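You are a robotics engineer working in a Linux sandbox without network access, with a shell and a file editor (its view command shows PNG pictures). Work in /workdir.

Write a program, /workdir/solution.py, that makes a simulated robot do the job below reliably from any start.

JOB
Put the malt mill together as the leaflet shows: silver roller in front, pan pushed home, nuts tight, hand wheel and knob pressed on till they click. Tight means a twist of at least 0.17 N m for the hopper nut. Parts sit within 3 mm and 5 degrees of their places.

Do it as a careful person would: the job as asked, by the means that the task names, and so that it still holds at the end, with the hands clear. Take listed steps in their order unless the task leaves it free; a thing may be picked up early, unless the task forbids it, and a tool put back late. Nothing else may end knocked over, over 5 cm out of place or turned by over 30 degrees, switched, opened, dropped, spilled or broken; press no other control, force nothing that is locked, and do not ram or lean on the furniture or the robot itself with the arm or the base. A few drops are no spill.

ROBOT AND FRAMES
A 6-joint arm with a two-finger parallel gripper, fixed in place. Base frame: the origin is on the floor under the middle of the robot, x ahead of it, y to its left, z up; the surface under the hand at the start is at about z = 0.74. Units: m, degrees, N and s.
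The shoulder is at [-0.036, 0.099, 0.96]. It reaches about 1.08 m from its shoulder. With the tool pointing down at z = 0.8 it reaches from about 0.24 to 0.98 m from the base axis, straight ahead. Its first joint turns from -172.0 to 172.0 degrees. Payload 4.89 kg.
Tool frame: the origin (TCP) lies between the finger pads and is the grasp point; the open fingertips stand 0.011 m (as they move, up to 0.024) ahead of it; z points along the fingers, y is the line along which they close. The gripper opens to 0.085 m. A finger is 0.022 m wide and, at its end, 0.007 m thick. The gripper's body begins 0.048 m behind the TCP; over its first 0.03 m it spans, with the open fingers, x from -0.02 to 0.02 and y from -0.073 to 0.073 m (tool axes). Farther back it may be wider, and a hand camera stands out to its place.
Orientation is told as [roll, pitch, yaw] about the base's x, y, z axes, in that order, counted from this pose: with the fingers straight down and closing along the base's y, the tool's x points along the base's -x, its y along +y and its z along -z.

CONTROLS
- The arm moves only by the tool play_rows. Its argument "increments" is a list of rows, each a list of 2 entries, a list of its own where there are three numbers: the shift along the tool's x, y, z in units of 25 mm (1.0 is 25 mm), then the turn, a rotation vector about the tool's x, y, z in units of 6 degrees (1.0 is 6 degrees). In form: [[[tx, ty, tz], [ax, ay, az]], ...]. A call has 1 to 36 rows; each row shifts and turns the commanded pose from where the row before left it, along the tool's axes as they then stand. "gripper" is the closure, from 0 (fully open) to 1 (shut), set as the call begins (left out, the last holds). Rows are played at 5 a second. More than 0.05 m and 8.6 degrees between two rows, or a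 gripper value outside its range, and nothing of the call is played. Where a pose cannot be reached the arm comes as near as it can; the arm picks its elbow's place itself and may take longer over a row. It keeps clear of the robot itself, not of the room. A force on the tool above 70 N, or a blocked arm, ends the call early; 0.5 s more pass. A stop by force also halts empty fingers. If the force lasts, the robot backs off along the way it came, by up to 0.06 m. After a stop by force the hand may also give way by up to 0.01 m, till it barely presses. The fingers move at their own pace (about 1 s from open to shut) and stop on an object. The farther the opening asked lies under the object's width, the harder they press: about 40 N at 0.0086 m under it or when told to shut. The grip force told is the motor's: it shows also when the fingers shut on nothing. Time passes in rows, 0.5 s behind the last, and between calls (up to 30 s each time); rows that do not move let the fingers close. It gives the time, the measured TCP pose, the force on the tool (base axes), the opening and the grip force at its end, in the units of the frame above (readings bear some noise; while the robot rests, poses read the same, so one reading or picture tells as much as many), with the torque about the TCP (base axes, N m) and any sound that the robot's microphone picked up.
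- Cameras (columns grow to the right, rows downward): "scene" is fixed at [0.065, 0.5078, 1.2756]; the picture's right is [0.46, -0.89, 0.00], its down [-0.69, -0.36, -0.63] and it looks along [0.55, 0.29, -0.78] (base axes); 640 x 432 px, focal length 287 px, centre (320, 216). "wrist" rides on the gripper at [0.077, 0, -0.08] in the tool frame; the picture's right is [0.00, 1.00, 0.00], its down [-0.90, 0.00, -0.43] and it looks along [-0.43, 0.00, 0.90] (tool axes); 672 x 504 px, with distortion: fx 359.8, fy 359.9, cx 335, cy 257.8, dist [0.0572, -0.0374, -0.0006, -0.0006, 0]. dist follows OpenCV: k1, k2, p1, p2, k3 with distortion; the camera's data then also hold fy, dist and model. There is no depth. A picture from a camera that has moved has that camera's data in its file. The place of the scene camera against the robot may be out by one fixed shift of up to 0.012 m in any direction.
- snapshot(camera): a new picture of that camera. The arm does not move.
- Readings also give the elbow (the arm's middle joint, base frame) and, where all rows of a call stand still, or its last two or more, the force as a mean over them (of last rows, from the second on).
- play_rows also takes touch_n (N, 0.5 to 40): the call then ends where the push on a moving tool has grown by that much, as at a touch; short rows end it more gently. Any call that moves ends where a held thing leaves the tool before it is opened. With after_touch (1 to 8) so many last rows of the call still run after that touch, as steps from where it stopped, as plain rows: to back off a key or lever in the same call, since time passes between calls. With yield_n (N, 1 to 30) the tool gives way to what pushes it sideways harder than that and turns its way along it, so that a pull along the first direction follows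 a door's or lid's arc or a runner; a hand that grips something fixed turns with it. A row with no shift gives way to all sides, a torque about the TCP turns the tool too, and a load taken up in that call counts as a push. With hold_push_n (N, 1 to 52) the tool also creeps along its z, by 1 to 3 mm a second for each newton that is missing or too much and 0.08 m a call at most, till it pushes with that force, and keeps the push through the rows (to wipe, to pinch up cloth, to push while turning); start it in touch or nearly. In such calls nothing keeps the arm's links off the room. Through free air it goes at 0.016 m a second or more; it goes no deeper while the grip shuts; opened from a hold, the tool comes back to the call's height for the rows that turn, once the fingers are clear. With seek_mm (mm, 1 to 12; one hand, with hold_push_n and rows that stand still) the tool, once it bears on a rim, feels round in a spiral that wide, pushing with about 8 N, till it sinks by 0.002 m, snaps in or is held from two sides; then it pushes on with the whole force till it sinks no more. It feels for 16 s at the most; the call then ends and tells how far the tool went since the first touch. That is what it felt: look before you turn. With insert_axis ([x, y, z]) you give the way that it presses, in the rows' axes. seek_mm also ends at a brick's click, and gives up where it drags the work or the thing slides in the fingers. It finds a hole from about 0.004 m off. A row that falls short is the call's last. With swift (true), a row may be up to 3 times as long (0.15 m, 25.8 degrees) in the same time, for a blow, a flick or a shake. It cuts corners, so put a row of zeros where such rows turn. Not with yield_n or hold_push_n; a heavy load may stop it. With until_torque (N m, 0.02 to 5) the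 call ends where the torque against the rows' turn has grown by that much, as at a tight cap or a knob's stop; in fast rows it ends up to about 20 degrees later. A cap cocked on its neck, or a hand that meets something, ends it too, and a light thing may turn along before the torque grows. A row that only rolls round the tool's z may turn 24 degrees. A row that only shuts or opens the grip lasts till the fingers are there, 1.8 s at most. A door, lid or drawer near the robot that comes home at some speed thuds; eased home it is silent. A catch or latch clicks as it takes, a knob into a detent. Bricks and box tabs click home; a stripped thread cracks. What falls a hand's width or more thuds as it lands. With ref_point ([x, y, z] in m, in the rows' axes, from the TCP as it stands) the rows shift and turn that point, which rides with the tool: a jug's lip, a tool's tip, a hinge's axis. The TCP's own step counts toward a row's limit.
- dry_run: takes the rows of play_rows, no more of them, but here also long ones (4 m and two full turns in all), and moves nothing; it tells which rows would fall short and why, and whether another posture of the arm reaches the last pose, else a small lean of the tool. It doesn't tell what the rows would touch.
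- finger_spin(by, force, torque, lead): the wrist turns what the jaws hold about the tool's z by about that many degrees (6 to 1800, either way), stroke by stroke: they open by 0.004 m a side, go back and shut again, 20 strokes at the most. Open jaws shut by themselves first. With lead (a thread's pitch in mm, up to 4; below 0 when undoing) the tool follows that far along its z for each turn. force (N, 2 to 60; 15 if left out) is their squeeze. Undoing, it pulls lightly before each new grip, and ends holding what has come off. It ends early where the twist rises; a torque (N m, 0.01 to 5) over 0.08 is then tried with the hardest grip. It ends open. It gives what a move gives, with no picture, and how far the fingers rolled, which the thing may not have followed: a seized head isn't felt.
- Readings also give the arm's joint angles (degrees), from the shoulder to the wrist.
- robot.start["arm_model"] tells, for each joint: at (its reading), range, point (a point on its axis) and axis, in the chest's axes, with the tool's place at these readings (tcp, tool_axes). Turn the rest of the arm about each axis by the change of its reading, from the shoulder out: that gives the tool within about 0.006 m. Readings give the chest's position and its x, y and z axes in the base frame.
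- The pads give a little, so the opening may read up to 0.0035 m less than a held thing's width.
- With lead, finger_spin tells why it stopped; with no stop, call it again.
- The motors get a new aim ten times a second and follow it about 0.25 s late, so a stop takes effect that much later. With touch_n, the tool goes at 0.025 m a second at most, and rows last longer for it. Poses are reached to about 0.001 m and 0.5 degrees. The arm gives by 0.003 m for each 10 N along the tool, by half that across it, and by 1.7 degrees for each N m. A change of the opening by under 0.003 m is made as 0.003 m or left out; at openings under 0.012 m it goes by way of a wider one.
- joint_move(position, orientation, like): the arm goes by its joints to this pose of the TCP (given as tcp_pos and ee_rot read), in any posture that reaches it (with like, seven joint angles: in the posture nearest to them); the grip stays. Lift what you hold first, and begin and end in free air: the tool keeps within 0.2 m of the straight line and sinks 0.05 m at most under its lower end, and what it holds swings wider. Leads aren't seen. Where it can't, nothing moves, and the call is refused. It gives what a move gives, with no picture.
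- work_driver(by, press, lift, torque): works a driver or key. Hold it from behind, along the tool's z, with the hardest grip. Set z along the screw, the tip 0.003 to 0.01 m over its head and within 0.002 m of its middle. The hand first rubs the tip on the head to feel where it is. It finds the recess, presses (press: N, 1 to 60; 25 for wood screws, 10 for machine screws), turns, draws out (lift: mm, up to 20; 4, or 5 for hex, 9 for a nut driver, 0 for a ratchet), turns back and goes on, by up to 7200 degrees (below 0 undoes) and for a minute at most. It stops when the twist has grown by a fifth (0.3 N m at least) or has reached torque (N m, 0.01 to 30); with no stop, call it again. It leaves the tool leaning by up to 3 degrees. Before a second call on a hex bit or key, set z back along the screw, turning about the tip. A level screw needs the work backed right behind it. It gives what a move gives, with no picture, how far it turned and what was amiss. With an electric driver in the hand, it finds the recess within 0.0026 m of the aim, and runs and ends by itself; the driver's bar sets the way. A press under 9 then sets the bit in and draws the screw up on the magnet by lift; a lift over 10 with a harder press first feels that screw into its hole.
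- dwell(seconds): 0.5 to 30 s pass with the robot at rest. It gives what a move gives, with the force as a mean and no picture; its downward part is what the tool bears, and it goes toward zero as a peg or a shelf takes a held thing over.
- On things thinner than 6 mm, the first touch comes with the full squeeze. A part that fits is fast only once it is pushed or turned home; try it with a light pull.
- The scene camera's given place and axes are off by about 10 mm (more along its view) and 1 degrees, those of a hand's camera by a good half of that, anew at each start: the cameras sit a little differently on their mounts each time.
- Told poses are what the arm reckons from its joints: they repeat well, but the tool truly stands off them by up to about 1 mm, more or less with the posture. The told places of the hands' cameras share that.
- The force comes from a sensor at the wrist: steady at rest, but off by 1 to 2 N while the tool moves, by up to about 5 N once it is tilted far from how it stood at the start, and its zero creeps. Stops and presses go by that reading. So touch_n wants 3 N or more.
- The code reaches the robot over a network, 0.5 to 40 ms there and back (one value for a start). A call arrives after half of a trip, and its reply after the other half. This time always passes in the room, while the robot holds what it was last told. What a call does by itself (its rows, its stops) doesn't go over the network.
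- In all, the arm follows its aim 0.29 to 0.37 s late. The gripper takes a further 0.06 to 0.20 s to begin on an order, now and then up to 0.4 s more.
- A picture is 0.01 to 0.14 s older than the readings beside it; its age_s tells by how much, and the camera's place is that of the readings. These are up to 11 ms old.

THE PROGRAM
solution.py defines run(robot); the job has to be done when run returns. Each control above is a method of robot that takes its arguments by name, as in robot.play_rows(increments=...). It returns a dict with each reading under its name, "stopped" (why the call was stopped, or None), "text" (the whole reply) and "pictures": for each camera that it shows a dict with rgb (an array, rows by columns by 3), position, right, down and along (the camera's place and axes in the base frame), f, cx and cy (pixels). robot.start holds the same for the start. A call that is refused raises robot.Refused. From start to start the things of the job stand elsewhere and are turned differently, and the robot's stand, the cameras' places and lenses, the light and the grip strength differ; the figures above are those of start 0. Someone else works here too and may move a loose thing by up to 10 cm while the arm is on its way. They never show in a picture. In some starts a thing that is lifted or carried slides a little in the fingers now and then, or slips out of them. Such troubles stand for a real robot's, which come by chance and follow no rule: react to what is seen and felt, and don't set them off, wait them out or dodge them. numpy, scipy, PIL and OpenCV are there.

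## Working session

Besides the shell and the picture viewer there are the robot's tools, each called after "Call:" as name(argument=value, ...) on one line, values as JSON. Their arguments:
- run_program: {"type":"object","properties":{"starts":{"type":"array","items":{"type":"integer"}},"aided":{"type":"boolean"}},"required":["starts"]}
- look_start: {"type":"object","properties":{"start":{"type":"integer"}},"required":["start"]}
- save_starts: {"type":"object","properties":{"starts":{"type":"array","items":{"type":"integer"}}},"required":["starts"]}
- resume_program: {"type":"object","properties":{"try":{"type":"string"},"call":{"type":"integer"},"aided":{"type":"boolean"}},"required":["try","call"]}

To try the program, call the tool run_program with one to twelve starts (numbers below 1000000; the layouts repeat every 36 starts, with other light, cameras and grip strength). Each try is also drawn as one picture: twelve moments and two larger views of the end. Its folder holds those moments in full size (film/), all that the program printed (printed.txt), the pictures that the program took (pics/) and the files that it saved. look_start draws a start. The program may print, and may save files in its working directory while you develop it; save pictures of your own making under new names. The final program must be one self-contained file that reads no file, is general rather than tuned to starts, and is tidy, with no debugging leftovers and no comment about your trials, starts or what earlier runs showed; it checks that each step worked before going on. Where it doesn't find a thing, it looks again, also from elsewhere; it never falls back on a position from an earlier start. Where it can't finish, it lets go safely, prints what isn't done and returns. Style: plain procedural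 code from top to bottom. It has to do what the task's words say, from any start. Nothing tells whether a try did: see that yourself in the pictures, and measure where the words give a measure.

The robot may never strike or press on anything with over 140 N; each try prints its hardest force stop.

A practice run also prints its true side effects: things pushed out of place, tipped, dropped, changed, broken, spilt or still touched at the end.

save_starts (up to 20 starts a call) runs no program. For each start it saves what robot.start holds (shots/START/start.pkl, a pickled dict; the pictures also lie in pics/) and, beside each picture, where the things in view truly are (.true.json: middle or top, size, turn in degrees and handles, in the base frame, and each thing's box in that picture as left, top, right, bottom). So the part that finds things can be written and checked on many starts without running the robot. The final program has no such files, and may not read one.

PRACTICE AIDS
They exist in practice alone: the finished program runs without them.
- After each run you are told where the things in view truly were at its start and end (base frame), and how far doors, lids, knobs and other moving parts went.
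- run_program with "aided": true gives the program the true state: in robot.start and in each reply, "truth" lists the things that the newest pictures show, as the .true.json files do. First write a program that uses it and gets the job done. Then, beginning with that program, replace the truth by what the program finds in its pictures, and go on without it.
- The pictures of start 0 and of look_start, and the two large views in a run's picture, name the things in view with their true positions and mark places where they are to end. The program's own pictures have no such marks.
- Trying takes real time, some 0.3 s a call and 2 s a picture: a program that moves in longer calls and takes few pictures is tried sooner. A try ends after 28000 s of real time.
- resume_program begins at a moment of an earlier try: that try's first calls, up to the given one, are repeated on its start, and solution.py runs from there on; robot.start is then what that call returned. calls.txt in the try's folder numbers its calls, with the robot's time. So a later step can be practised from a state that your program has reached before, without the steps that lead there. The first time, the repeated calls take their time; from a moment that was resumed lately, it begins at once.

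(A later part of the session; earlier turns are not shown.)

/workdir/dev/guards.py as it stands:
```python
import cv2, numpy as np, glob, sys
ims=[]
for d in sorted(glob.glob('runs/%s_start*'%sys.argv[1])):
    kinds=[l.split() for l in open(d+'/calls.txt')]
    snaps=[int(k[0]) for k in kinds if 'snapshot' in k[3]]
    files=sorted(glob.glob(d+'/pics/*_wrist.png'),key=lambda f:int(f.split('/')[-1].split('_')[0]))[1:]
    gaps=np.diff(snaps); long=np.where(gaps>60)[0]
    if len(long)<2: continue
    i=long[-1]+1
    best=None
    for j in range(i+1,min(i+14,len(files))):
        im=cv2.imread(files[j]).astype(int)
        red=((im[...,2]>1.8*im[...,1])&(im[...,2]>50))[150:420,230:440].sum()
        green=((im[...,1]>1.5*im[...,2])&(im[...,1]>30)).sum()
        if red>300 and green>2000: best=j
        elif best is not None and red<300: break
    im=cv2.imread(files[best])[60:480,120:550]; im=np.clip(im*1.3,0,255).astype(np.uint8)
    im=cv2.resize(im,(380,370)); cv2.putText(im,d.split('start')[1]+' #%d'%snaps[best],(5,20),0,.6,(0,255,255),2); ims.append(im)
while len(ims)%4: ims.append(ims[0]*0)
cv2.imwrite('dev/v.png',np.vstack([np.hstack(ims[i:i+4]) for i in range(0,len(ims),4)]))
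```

Call:
run_program(starts=[603687,505531,660444,740903,455689,408648,757123,647725,676425,603740,317085,667625])

```text
start 603687: the program ran to its end; ended at 996 s after 502 calls; force stops 0; side effects: none; picture: runs/065_start603687/film.png
truly, at the start (base frame, m): mill frame middle [0.47, 0.543, 0.808], turned -98.0 degrees; grist pan middle [0.218, 0.564, 0.761], turned 153.0 degrees; drive roller middle [0.596, 0.328, 0.762], turned -160.0 degrees; idle roller middle [0.666, 0.377, 0.762], turned -160.0 degrees; bearing keeper middle [0.395, 0.372, 0.755], turned 49.0 degrees; bearing keeper middle [0.325, 0.348, 0.755], turned 57.0 degrees; malt hopper middle [0.3, 0.782, 0.777], turned -149.0 degrees; finger guard middle [0.091, 0.623, 0.751], turned 44.0 degrees; hopper lid middle [0.111, 0.737, 0.753], turned -65.0 degrees; hopper nut middle [0.263, 0.499, 0.752], turned 159.0 degrees; hopper nut middle [0.296, 0.45, 0.752], turned 154.0 degrees; hand wheel middle [0.45, 0.27, 0.76], turned 166.0 degrees; roller knob middle [0.196, 0.883, 0.753], turned -122.0 degrees
truly, at the end (base frame, m): mill frame middle [0.471, 0.544, 0.808], turned -37.0 degrees; grist pan middle [0.462, 0.532, 0.773], turned -37.0 degrees; drive roller middle [0.469, 0.524, 0.825], turned 53.0 degrees; idle roller middle [0.472, 0.563, 0.825], turned -127.0 degrees; bearing keeper middle [0.523, 0.505, 0.846], turned 143.0 degrees; bearing keeper middle [0.42, 0.582, 0.846], turned 143.0 degrees; malt hopper middle [0.471, 0.543, 0.898], turned 143.0 degrees; hopper lid middle [0.471, 0.543, 0.942], turned -37.0 degrees; hopper nut middle [0.42, 0.582, 0.877], turned 33.0 degrees; hopper nut middle [0.522, 0.505, 0.877], turned -143.0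 degrees; hand wheel middle [0.544, 0.468, 0.825], turned 53.0 degrees; roller knob middle [0.403, 0.615, 0.825], turned -127.0 degrees
The mill is assembled.

start 505531: the program ran to its end; ended at 1178 s after 569 calls; force stops 0; side effects: none; picture: runs/065_start505531/film.png
truly, at the start (base frame, m): mill frame middle [0.529, 0.596, 0.808], turned 158.0 degrees; grist pan middle [0.275, 0.598, 0.761], turned -41.0 degrees; drive roller middle [0.71, 0.454, 0.762], turned -157.0 degrees; idle roller middle [0.776, 0.508, 0.762], turned -157.0 degrees; bearing keeper middle [0.531, 0.405, 0.755], turned 57.0 degrees; bearing keeper middle [0.515, 0.327, 0.755], turned 101.0 degrees; malt hopper middle [0.578, 0.854, 0.777], turned -121.0 degrees; finger guard middle [0.276, 0.944, 0.751], turned 150.0 degrees; hopper lid middle [0.175, 0.785, 0.753], turned -78.0 degrees; hopper nut middle [0.348, 0.571, 0.752], turned -162.0 degrees; hopper nut middle [0.437, 0.484, 0.752], turned 1.0 degrees; hand wheel middle [0.655, 0.292, 0.76], turned -131.0 degrees; roller knob middle [0.408, 0.8, 0.753], turned -55.0 degrees
truly, at the end (base frame, m): mill frame middle [0.509, 0.576, 0.808], turned -38.0 degrees; grist pan middle [0.501, 0.564, 0.773], turned -38.0 degrees; drive roller middle [0.508, 0.557, 0.825], turned 52.0 degrees; idle roller middle [0.512, 0.595, 0.825], turned -128.0 degrees; bearing keeper middle [0.559, 0.536, 0.846], turned 142.0 degrees; bearing keeper middle [0.46, 0.616, 0.846], turned 142.0 degrees; malt hopper middle [0.509, 0.576, 0.898], turned -38.0 degrees; hopper lid middle [0.51, 0.575, 0.942], turned -38.0 degrees; hopper nut middle [0.56, 0.536, 0.877], turned -105.0 degrees; hopper nut middle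 [0.459, 0.616, 0.877], turned -104.0 degrees; hand wheel middle [0.581, 0.498, 0.825], turned -129.0 degrees; roller knob middle [0.444, 0.649, 0.825], turned 52.0 degrees
The mill is assembled.

start 660444: the program ran to its end; ended at 1089 s after 518 calls; force stops 0; side effects: none; picture: runs/065_start660444/film.png
truly, at the start (base frame, m): mill frame middle [0.56, 0.56, 0.808], turned -45.0 degrees; grist pan middle [0.321, 0.594, 0.761], turned 150.0 degrees; drive roller middle [0.709, 0.386, 0.762], turned -146.0 degrees; idle roller middle [0.763, 0.452, 0.762], turned -146.0 degrees; bearing keeper middle [0.506, 0.397, 0.755], turned -54.0 degrees; bearing keeper middle [0.565, 0.341, 0.755], turned -18.0 degrees; malt hopper middle [0.481, 0.77, 0.777], turned 54.0 degrees; finger guard middle [0.221, 0.65, 0.751], turned -136.0 degrees; hopper lid middle [0.149, 0.785, 0.753], turned 136.0 degrees; hopper nut middle [0.412, 0.53, 0.752], turned -136.0 degrees; hopper nut middle [0.461, 0.45, 0.752], turned -146.0 degrees; hand wheel middle [0.665, 0.247, 0.76], turned 8.0 degrees; roller knob middle [0.3, 0.697, 0.753], turned -1.0 degrees
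truly, at the end (base frame, m): mill frame middle [0.56, 0.559, 0.808], turned -45.0 degrees; grist pan middle [0.548, 0.549, 0.773], turned -45.0 degrees; drive roller middle [0.555, 0.54, 0.825], turned 45.0 degrees; idle roller middle [0.564, 0.579, 0.825], turned -135.0 degrees; bearing keeper middle [0.605, 0.514, 0.846], turned -45.0 degrees; bearing keeper middle [0.515, 0.605, 0.846], turned -45.0 degrees; malt hopper middle [0.56, 0.56, 0.898], turned 134.0 degrees; hopper lid middle [0.56, 0.56, 0.942], turned 135.0 degrees; hopper nut middle [0.605, 0.514, 0.877], turned -84.0 degrees; hopper nut middle [0.515, 0.605, 0.877], turned 101.0 degrees; hand wheel middle [0.621, 0.474, 0.825], turned -136.0 degrees; roller knob middle [0.503, 0.64, 0.825], turned -135.0 degrees
The mill is assembled.

start 740903: the program ran to its end; ended at 1056 s after 515 calls; force stops 0; side effects: none; picture: runs/065_start740903/film.png
truly, at the start (base frame, m): mill frame middle [0.534, 0.47, 0.808], turned -76.0 degrees; grist pan middle [0.209, 0.477, 0.761], turned -47.0 degrees; drive roller middle [0.651, 0.241, 0.762], turned -133.0 degrees; idle roller middle [0.69, 0.316, 0.762], turned -133.0 degrees; bearing keeper middle [0.46, 0.302, 0.755], turned 52.0 degrees; bearing keeper middle [0.357, 0.262, 0.755], turned -124.0 degrees; malt hopper middle [0.305, 0.646, 0.777], turned -60.0 degrees; finger guard middle [0.158, 0.732, 0.751], turned 52.0 degrees; hopper lid middle [0.044, 0.672, 0.753], turned 9.0 degrees; hopper nut middle [0.312, 0.333, 0.752], turned 172.0 degrees; hopper nut middle [0.336, 0.437, 0.752], turned 166.0 degrees; hand wheel middle [0.523, 0.168, 0.76], turned -166.0 degrees; roller knob middle [0.127, 0.567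, 0.753], turned 114.0 degrees
truly, at the end (base frame, m): mill frame middle [0.533, 0.469, 0.808], turned -46.0 degrees; grist pan middle [0.521, 0.459, 0.773], turned -45.0 degrees; drive roller middle [0.529, 0.451, 0.825], turned 44.0 degrees; idle roller middle [0.538, 0.488, 0.825], turned -136.0 degrees; bearing keeper middle [0.578, 0.424, 0.846], turned 135.0 degrees; bearing keeper middle [0.488, 0.516, 0.846], turned -45.0 degrees; malt hopper middle [0.534, 0.47, 0.898], turned -45.0 degrees; hopper lid middle [0.533, 0.469, 0.942], turned -45.0 degrees; hopper nut middle [0.578, 0.424, 0.877], turned -120.0 degrees; hopper nut middle [0.488, 0.515, 0.877], turned 38.0 degrees; hand wheel middle [0.595, 0.384, 0.825], turned -139.0 degrees; roller knob middle [0.477, 0.55, 0.825], turned 44.0 degrees
Attempt 1 with the knob: the knob is not where it was.
The mill is assembled.

start 455689: the program ran to its end; ended at 1244 s after 608 calls; force stops 0; side effects: none; picture: runs/065_start455689/film.png
truly, at the start (base frame, m): mill frame middle [0.508, 0.567, 0.808], turned 134.0 degrees; grist pan middle [0.257, 0.656, 0.761], turned -42.0 degrees; drive roller middle [0.615, 0.36, 0.762], turned -146.0 degrees; idle roller middle [0.67, 0.425, 0.762], turned -146.0 degrees; bearing keeper middle [0.378, 0.482, 0.755], turned -26.0 degrees; bearing keeper middle [0.642, 0.208, 0.755], turned 123.0 degrees; malt hopper middle [0.533, 0.814, 0.777], turned -169.0 degrees; finger guard middle [0.15, 0.715, 0.751], turned 98.0 degrees; hopper lid middle [0.102, 0.886, 0.753], turned 139.0 degrees; hopper nut middle [0.392, 0.616, 0.752], turned 149.0 degrees; hopper nut middle [0.44, 0.441, 0.752], turned -70.0 degrees; hand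 wheel middle [0.546, 0.281, 0.76], turned -146.0 degrees; roller knob middle [0.316, 0.786, 0.753], turned -116.0 degrees; roller rest middle [0.643, 0.393, 0.745], turned -56.0 degrees
truly, at the end (base frame, m): mill frame middle [0.529, 0.567, 0.808], turned -39.0 degrees; grist pan middle [0.519, 0.556, 0.773], turned -39.0 degrees; drive roller middle [0.527, 0.548, 0.825], turned 51.0 degrees; idle roller middle [0.531, 0.586, 0.825], turned -129.0 degrees; bearing keeper middle [0.579, 0.527, 0.846], turned -39.0 degrees; bearing keeper middle [0.48, 0.607, 0.846], turned -39.0 degrees; malt hopper middle [0.529, 0.567, 0.898], turned 141.0 degrees; hopper lid middle [0.53, 0.567, 0.942], turned 141.0 degrees; hopper nut middle [0.479, 0.607, 0.877], turned 38.0 degrees; hopper nut middle [0.579, 0.527, 0.877], turned 3.0 degrees; hand wheel middle [0.6, 0.489, 0.825], turned -129.0 degrees; roller knob middle [0.463, 0.64, 0.825], turned 51.0 degrees
Attempt 1 with the pan: the arm was stopped on its way: stopped in row 5: the held thing left the tool; the commanded pose is now the measured one.
Attempt 1 with the keeper: the keeper slipped out of the fingers.
Attempt 1 with the hand wheel: the hand wheel slipped out of the fingers.
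The mill is assembled.

start 408648: the program ran to its end; ended at 1234 s after 610 calls; force stops 0; side effects: none; picture: runs/065_start408648/film.png
truly, at the start (base frame, m): mill frame middle [0.487, 0.627, 0.808], turned 126.0 degrees; grist pan middle [0.229, 0.644, 0.761], turned 91.0 degrees; drive roller middle [0.611, 0.448, 0.762], turned -142.0 degrees; idle roller middle [0.661, 0.517, 0.762], turned -142.0 degrees; bearing keeper middle [0.442, 0.421, 0.755], turned -165.0 degrees; bearing keeper middle [0.536, 0.383, 0.755], turned 40.0 degrees; malt hopper middle [0.378, 0.854, 0.777], turned 134.0 degrees; finger guard middle [0.103, 0.689, 0.751], turned 117.0 degrees; hopper lid middle [0.082, 0.861, 0.753], turned 48.0 degrees; hopper nut middle [0.372, 0.567, 0.752], turned 177.0 degrees; hopper nut middle [0.324, 0.491, 0.752], turned -122.0 degrees; hand wheel middle [0.601, 0.252, 0.76], turned -176.0 degrees; roller knob middle [0.217, 0.976, 0.753], turned 3.0 degrees
truly, at the end (base frame, m): mill frame middle [0.491, 0.633, 0.808], turned -34.0 degrees; grist pan middle [0.482, 0.621, 0.773], turned -34.0 degrees; drive roller middle [0.49, 0.613, 0.825], turned 56.0 degrees; idle roller middle [0.492, 0.653, 0.825], turned -124.0 degrees; bearing keeper middle [0.437, 0.669, 0.846], turned 146.0 degrees; bearing keeper middle [0.543, 0.597, 0.846], turned 146.0 degrees; malt hopper middle [0.491, 0.633, 0.898], turned 146.0 degrees; hopper lid middle [0.491, 0.633, 0.942], turned -34.0 degrees; hopper nut middle [0.544, 0.597, 0.877], turned -123.0 degrees; hopper nut middle [0.438, 0.669, 0.877], turned 132.0 degrees; hand wheel middle [0.568, 0.561, 0.825], turned -124.0 degrees; roller knob middle [0.42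, 0.702, 0.825], turned 56.0 degrees
Attempt 1 with the frame: the arm was stopped on its way: stopped in row 28: the held thing left the tool; the commanded pose is now the measured one.
Attempt 1 with the guard: the guard is not between the fingers.
The mill is assembled.

start 757123: the program ran to its end; ended at 981 s after 506 calls; force stops 0; side effects: none; picture: runs/065_start757123/film.png
truly, at the start (base frame, m): mill frame middle [0.437, 0.584, 0.808], turned 120.0 degrees; grist pan middle [0.189, 0.523, 0.761], turned -17.0 degrees; drive roller middle [0.599, 0.333, 0.762], turned -134.0 degrees; idle roller middle [0.639, 0.408, 0.762], turned -134.0 degrees; bearing keeper middle [0.379, 0.264, 0.755], turned -110.0 degrees; bearing keeper middle [0.282, 0.495, 0.755], turned -37.0 degrees; malt hopper middle [0.35, 0.85, 0.777], turned 17.0 degrees; finger guard middle [0.244, 0.717, 0.751], turned 48.0 degrees; hopper lid middle [0.137, 0.793, 0.753], turned -71.0 degrees; hopper nut middle [0.235, 0.423, 0.752], turned 134.0 degrees; hopper nut middle [0.274, 0.394, 0.752], turned 101.0 degrees; hand wheel middle [0.563, 0.172, 0.76], turned 50.0 degrees; roller knob middle [0.081, 0.704, 0.753], turned 143.0 degrees
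truly, at the end (base frame, m): mill frame middle [0.438, 0.585, 0.808], turned -33.0 degrees; grist pan middle [0.429, 0.572, 0.773], turned -33.0 degrees; drive roller middle [0.438, 0.565, 0.825], turned 57.0 degrees; idle roller middle [0.438, 0.604, 0.825], turned -123.0 degrees; bearing keeper middle [0.384, 0.62, 0.846], turned -33.0 degrees; bearing keeper middle [0.491, 0.55, 0.846], turned -33.0 degrees; malt hopper middle [0.438, 0.584, 0.898], turned -33.0 degrees; hopper lid middle [0.438, 0.584, 0.942], turned -33.0 degrees; hopper nut middle [0.491, 0.55, 0.877], turned -170.0 degrees; hopper nut middle [0.384, 0.619, 0.877], turned 36.0 degrees; hand wheel middle [0.516, 0.514, 0.825], turned -127.0 degrees; roller knob middle [0.365, 0.651, 0.825], turned 57.0 degrees
The mill is assembled.

start 647725: the program ran to its end; ended at 1130 s after 548 calls; force stops 0; side effects: none; picture: runs/065_start647725/film.png
truly, at the start (base frame, m): mill frame middle [0.467, 0.639, 0.808], turned -58.0 degrees; grist pan middle [0.29, 0.625, 0.761], turned -135.0 degrees; drive roller middle [0.726, 0.357, 0.762], turned -158.0 degrees; idle roller middle [0.793, 0.409, 0.762], turned -158.0 degrees; bearing keeper middle [0.691, 0.635, 0.755], turned 172.0 degrees; bearing keeper middle [0.637, 0.494, 0.755], turned 82.0 degrees; malt hopper middle [0.464, 0.906, 0.777], turned -51.0 degrees; finger guard middle [0.276, 0.803, 0.751], turned -48.0 degrees; hopper lid middle [0.082, 0.866, 0.753], turned 102.0 degrees; hopper nut middle [0.411, 0.501, 0.752], turned 150.0 degrees; hopper nut middle [0.529, 0.395, 0.752], turned -128.0 degrees; hand wheel middle [0.577, 0.304, 0.76], turned 31.0 degrees; roller knob middle [0.212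, 0.836, 0.753], turned 136.0 degrees
truly, at the end (base frame, m): mill frame middle [0.468, 0.639, 0.808], turned -48.0 degrees; grist pan middle [0.457, 0.628, 0.773], turned -48.0 degrees; drive roller middle [0.463, 0.62, 0.825], turned 42.0 degrees; idle roller middle [0.473, 0.657, 0.825], turned -138.0 degrees; bearing keeper middle [0.512, 0.591, 0.846], turned 132.0 degrees; bearing keeper middle [0.425, 0.687, 0.846], turned 132.0 degrees; malt hopper middle [0.468, 0.638, 0.898], turned -48.0 degrees; hopper lid middle [0.468, 0.639, 0.942], turned 132.0 degrees; hopper nut middle [0.511, 0.591, 0.877], turned -146.0 degrees; hopper nut middle [0.425, 0.686, 0.877], turned 121.0 degrees; hand wheel middle [0.526, 0.551, 0.825], turned -138.0 degrees; roller knob middle [0.415, 0.721, 0.825], turned -138.0 degrees
Attempt 1 with the silver roller: the silver roller slipped out of the fingers.
The mill is assembled.

start 676425: the program ran to its end; ended at 1186 s after 582 calls; force stops 0; side effects: none; picture: runs/065_start676425/film.png
truly, at the start (base frame, m): mill frame middle [0.522, 0.679, 0.808], turned -54.0 degrees; grist pan middle [0.327, 0.636, 0.761], turned -29.0 degrees; drive roller middle [0.713, 0.37, 0.762], turned -119.0 degrees; idle roller middle [0.733, 0.452, 0.762], turned -119.0 degrees; bearing keeper middle [0.218, 0.574, 0.755], turned -135.0 degrees; bearing keeper middle [0.419, 0.594, 0.755], turned -123.0 degrees; malt hopper middle [0.455, 0.918, 0.777], turned -66.0 degrees; finger guard middle [0.096, 0.929, 0.751], turned 22.0 degrees; hopper lid middle [0.209, 0.816, 0.753], turned -56.0 degrees; hopper nut middle [0.367, 0.523, 0.752], turned 120.0 degrees; hopper nut middle [0.396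, 0.456, 0.752], turned 96.0 degrees; hand wheel middle [0.636, 0.286, 0.76], turned 57.0 degrees; roller knob middle [0.376, 0.83, 0.753], turned 0.0 degrees
truly, at the end (base frame, m): mill frame middle [0.542, 0.539, 0.808], turned -27.0 degrees; grist pan middle [0.535, 0.526, 0.773], turned -27.0 degrees; drive roller middle [0.543, 0.52, 0.825], turned 63.0 degrees; idle roller middle [0.54, 0.559, 0.825], turned -117.0 degrees; bearing keeper middle [0.484, 0.569, 0.846], turned 153.0 degrees; bearing keeper middle [0.598, 0.51, 0.846], turned -27.0 degrees; malt hopper middle [0.542, 0.54, 0.898], turned -27.0 degrees; hopper lid middle [0.542, 0.54, 0.942], turned -27.0 degrees; hopper nut middle [0.485, 0.568, 0.877], turned 9.0 degrees; hopper nut middle [0.599, 0.51, 0.877], turned 175.0 degrees; hand wheel middle [0.627, 0.477, 0.825], turned -120.0 degrees; roller knob middle [0.463, 0.598, 0.825], turned -117.0 degrees
Attempt 1 with the keeper: the arm was stopped on its way: stopped in row 9: the held thing left the tool; the commanded pose is now the measured one.
The mill is assembled.

start 603740: the program ran to its end; ended at 1152 s after 584 calls; force stops 0; side effects: none; picture: runs/065_start603740/film.png
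truly, at the start (base frame, m): mill frame middle [0.488, 0.583, 0.808], turned 57.0 degrees; grist pan middle [0.313, 0.641, 0.761], turned 132.0 degrees; drive roller middle [0.643, 0.384, 0.762], turned -158.0 degrees; idle roller middle [0.71, 0.436, 0.762], turned -158.0 degrees; bearing keeper middle [0.302, 0.394, 0.755], turned -164.0 degrees; bearing keeper middle [0.469, 0.339, 0.755], turned -173.0 degrees; malt hopper middle [0.36, 0.857, 0.777], turned 94.0 degrees; finger guard middle [0.209, 0.725, 0.751], turned 39.0 degrees; hopper lid middle [0.037, 0.787, 0.753], turned 103.0 degrees; hopper nut middle [0.278, 0.539, 0.752], turned -156.0 degrees; hopper nut middle [0.393, 0.399, 0.752], turned 54.0 degrees; hand wheel middle [0.73, 0.234, 0.76], turned -54.0 degrees; roller knob middle [0.124, 0.711, 0.753], turned 49.0 degrees
truly, at the end (base frame, m): mill frame middle [0.469, 0.561, 0.808], turned -36.0 degrees; grist pan middle [0.46, 0.549, 0.773], turned -36.0 degrees; drive roller middle [0.468, 0.542, 0.825], turned 54.0 degrees; idle roller middle [0.47, 0.581, 0.825], turned -126.0 degrees; bearing keeper middle [0.418, 0.599, 0.846], turned 144.0 degrees; bearing keeper middle [0.521, 0.524, 0.846], turned 144.0 degrees; malt hopper middle [0.469, 0.561, 0.898], turned 144.0 degrees; hopper lid middle [0.469, 0.561, 0.942], turned -37.0 degrees; hopper nut middle [0.417, 0.599, 0.877], turned 78.0 degrees; hopper nut middle [0.521, 0.524, 0.877], turned 130.0 degrees; hand wheel middle [0.544, 0.487, 0.825], turned 57.0 degrees; roller knob middle [0.4, 0.632, 0.825], turned 54.0 degrees
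Attempt 1 with the knob: the knob is not where it was.
The mill is assembled.

start 317085: the program ran to its end; ended at 1080 s after 535 calls; force stops 0; side effects: none; picture: runs/065_start317085/film.png
truly, at the start (base frame, m): mill frame middle [0.549, 0.483, 0.808], turned -7.0 degrees; grist pan middle [0.305, 0.519, 0.761], turned -39.0 degrees; drive roller middle [0.72, 0.305, 0.762], turned -135.0 degrees; idle roller middle [0.761, 0.379, 0.762], turned -135.0 degrees; bearing keeper middle [0.592, 0.318, 0.755], turned 136.0 degrees; bearing keeper middle [0.473, 0.293, 0.755], turned -163.0 degrees; malt hopper middle [0.445, 0.67, 0.777], turned 20.0 degrees; finger guard middle [0.199, 0.625, 0.751], turned 46.0 degrees; hopper lid middle [0.12, 0.766, 0.753], turned 63.0 degrees; hopper nut middle [0.366, 0.42, 0.752], turned 59.0 degrees; hopper nut middle [0.433, 0.387, 0.752], turned 144.0 degrees; hand wheel middle [0.722, 0.161, 0.76], turned 37.0 degrees; roller knob middle [0.279, 0.718, 0.753], turned 150.0 degrees; roller rest middle [0.741, 0.342, 0.745], turned -45.0 degrees
truly, at the end (base frame, m): mill frame middle [0.548, 0.482, 0.808], turned -45.0 degrees; grist pan middle [0.537, 0.472, 0.773], turned -45.0 degrees; drive roller middle [0.544, 0.463, 0.825], turned 45.0 degrees; idle roller middle [0.553, 0.502, 0.825], turned -135.0 degrees; bearing keeper middle [0.594, 0.437, 0.846], turned 135.0 degrees; bearing keeper middle [0.504, 0.528, 0.846], turned -45.0 degrees; malt hopper middle [0.549, 0.483, 0.898], turned -45.0 degrees; hopper lid middle [0.549, 0.483, 0.942], turned -45.0 degrees; hopper nut middle [0.503, 0.528, 0.877], turned -110.0 degrees; hopper nut middle [0.593, 0.437, 0.877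], turned -145.0 degrees; hand wheel middle [0.61, 0.397, 0.825], turned 46.0 degrees; roller knob middle [0.492, 0.563, 0.825], turned 45.0 degrees
Attempt 1 with the keeper: the keeper is not between the fingers.
The mill is assembled.

start 667625: the program ran to its end; ended at 1008 s after 514 calls; force stops 0; side effects: none; picture: runs/065_start667625/film.png
truly, at the start (base frame, m): mill frame middle [0.391, 0.636, 0.808], turned 37.0 degrees; grist pan middle [0.241, 0.73, 0.761], turned -168.0 degrees; drive roller middle [0.551, 0.43, 0.762], turned -146.0 degrees; idle roller middle [0.606, 0.494, 0.762], turned -146.0 degrees; bearing keeper middle [0.464, 0.387, 0.755], turned 140.0 degrees; bearing keeper middle [0.398, 0.338, 0.755], turned 59.0 degrees; malt hopper middle [0.366, 0.829, 0.777], turned 46.0 degrees; finger guard middle [0.2, 0.849, 0.751], turned -40.0 degrees; hopper lid middle [0.024, 0.846, 0.753], turned 165.0 degrees; hopper nut middle [0.316, 0.512, 0.752], turned 111.0 degrees; hopper nut middle [0.404, 0.434, 0.752], turned -44.0 degrees; hand wheel middle [0.524, 0.303, 0.76], turned 61.0 degrees; roller knob middle [0.307, 0.929, 0.753], turned -102.0 degrees
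truly, at the end (base frame, m): mill frame middle [0.392, 0.616, 0.808], turned -28.0 degrees; grist pan middle [0.384, 0.603, 0.773], turned -28.0 degrees; drive roller middle [0.393, 0.596, 0.825], turned 62.0 degrees; idle roller middle [0.39, 0.635, 0.825], turned -118.0 degrees; bearing keeper middle [0.449, 0.585, 0.846], turned 152.0 degrees; bearing keeper middle [0.336, 0.646, 0.846], turned 152.0 degrees; malt hopper middle [0.392, 0.615, 0.898], turned -29.0 degrees; hopper lid middle [0.391, 0.614, 0.942], turned 151.0 degrees; hopper nut middle [0.336, 0.646, 0.877], turned 2.0 degrees; hopper nut middle [0.448, 0.585, 0.877], turned 45.0 degrees; hand wheel middle [0.476, 0.552, 0.825], turned -124.0 degrees; roller knob middle [0.314, 0.676, 0.825], turned 62.0 degrees
The mill is assembled.
```

```bash
cd /workdir; python3 dev/guards.py 065; cmp solution.py runs/065_start667625/solution.py && cmp solution.py runs/064_start25066/solution.py && echo same; cat runs/06[45]_start*/printed.txt | grep -c 'left the tool\|slipped out'; grep -n 'open(\|truth\|LOG\|pickle' solution.py; sed -n 1,22p solution.py
```

```text
same
12
"""Assemble the malt mill as its leaflet shows.

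Every part has a solid model. The wrist camera is calibrated on the mill's frame; parts are
found by colour and located by fitting their model's edges, on the table, in the hand and on
the mill. Grasps are chosen by reach and clearance, and every insertion is felt and looked at.
Lengths are metres and angles degrees, except that the part models are written in millimetres.
"""
from functools import lru_cache
from itertools import product
from types import SimpleNamespace

import cv2
import numpy as np
from scipy import ndimage
from scipy.spatial import ConvexHull
from scipy.spatial.transform import Rotation

MM = 0.001
EX, EY, EZ = np.eye(3)
COLOURS = ['table', 'green', 'yellow', 'red', 'pale', 'black', 'edge', 'mixed']
```

View /workdir/dev/v.png

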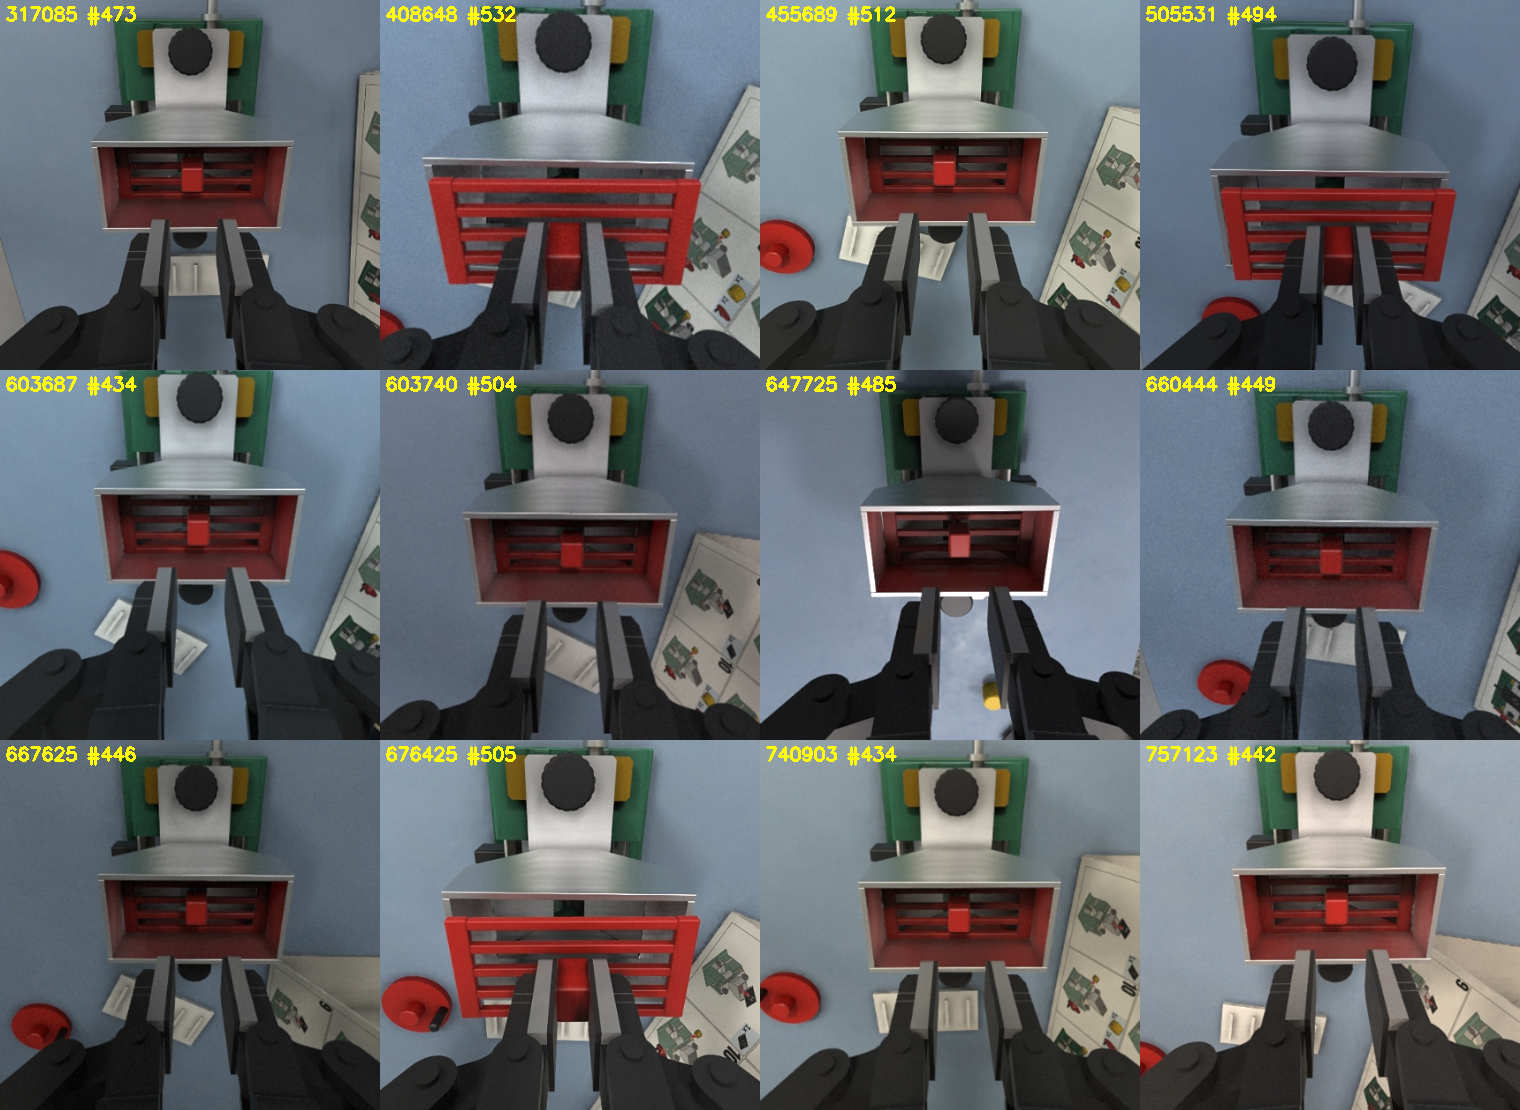

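```bash
cd /workdir; sed -i 's/min(i+14,len(files))/min(i+17,len(files))/' dev/guards.py; python3 dev/guards.py 065; python3 - <<'E'
import cv2, numpy as np
im=cv2.imread('dev/v.png'); t=lambda r,c: im[r*370:(r+1)*370,c*380:(c+1)*380]
cv2.imwrite('dev/v.png',np.hstack([t(0,1),t(0,3),t(2,1)]))
E
```

```text
(no output)
```

View /workdir/dev/v.png

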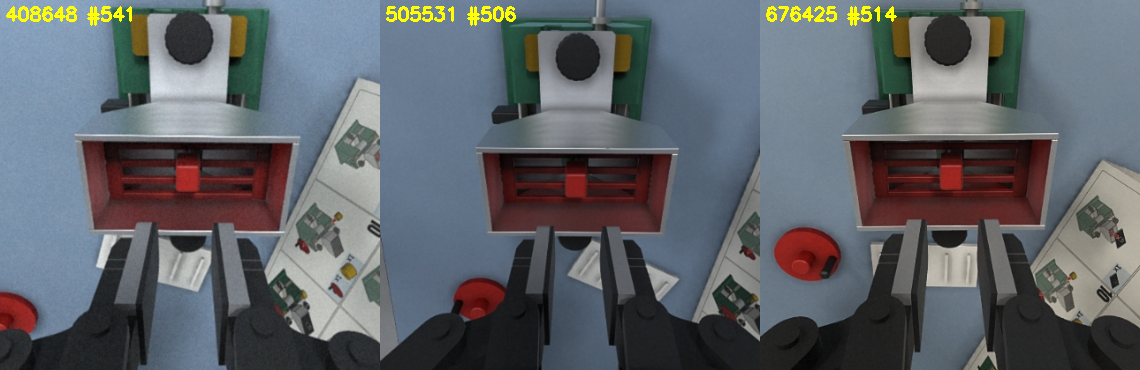

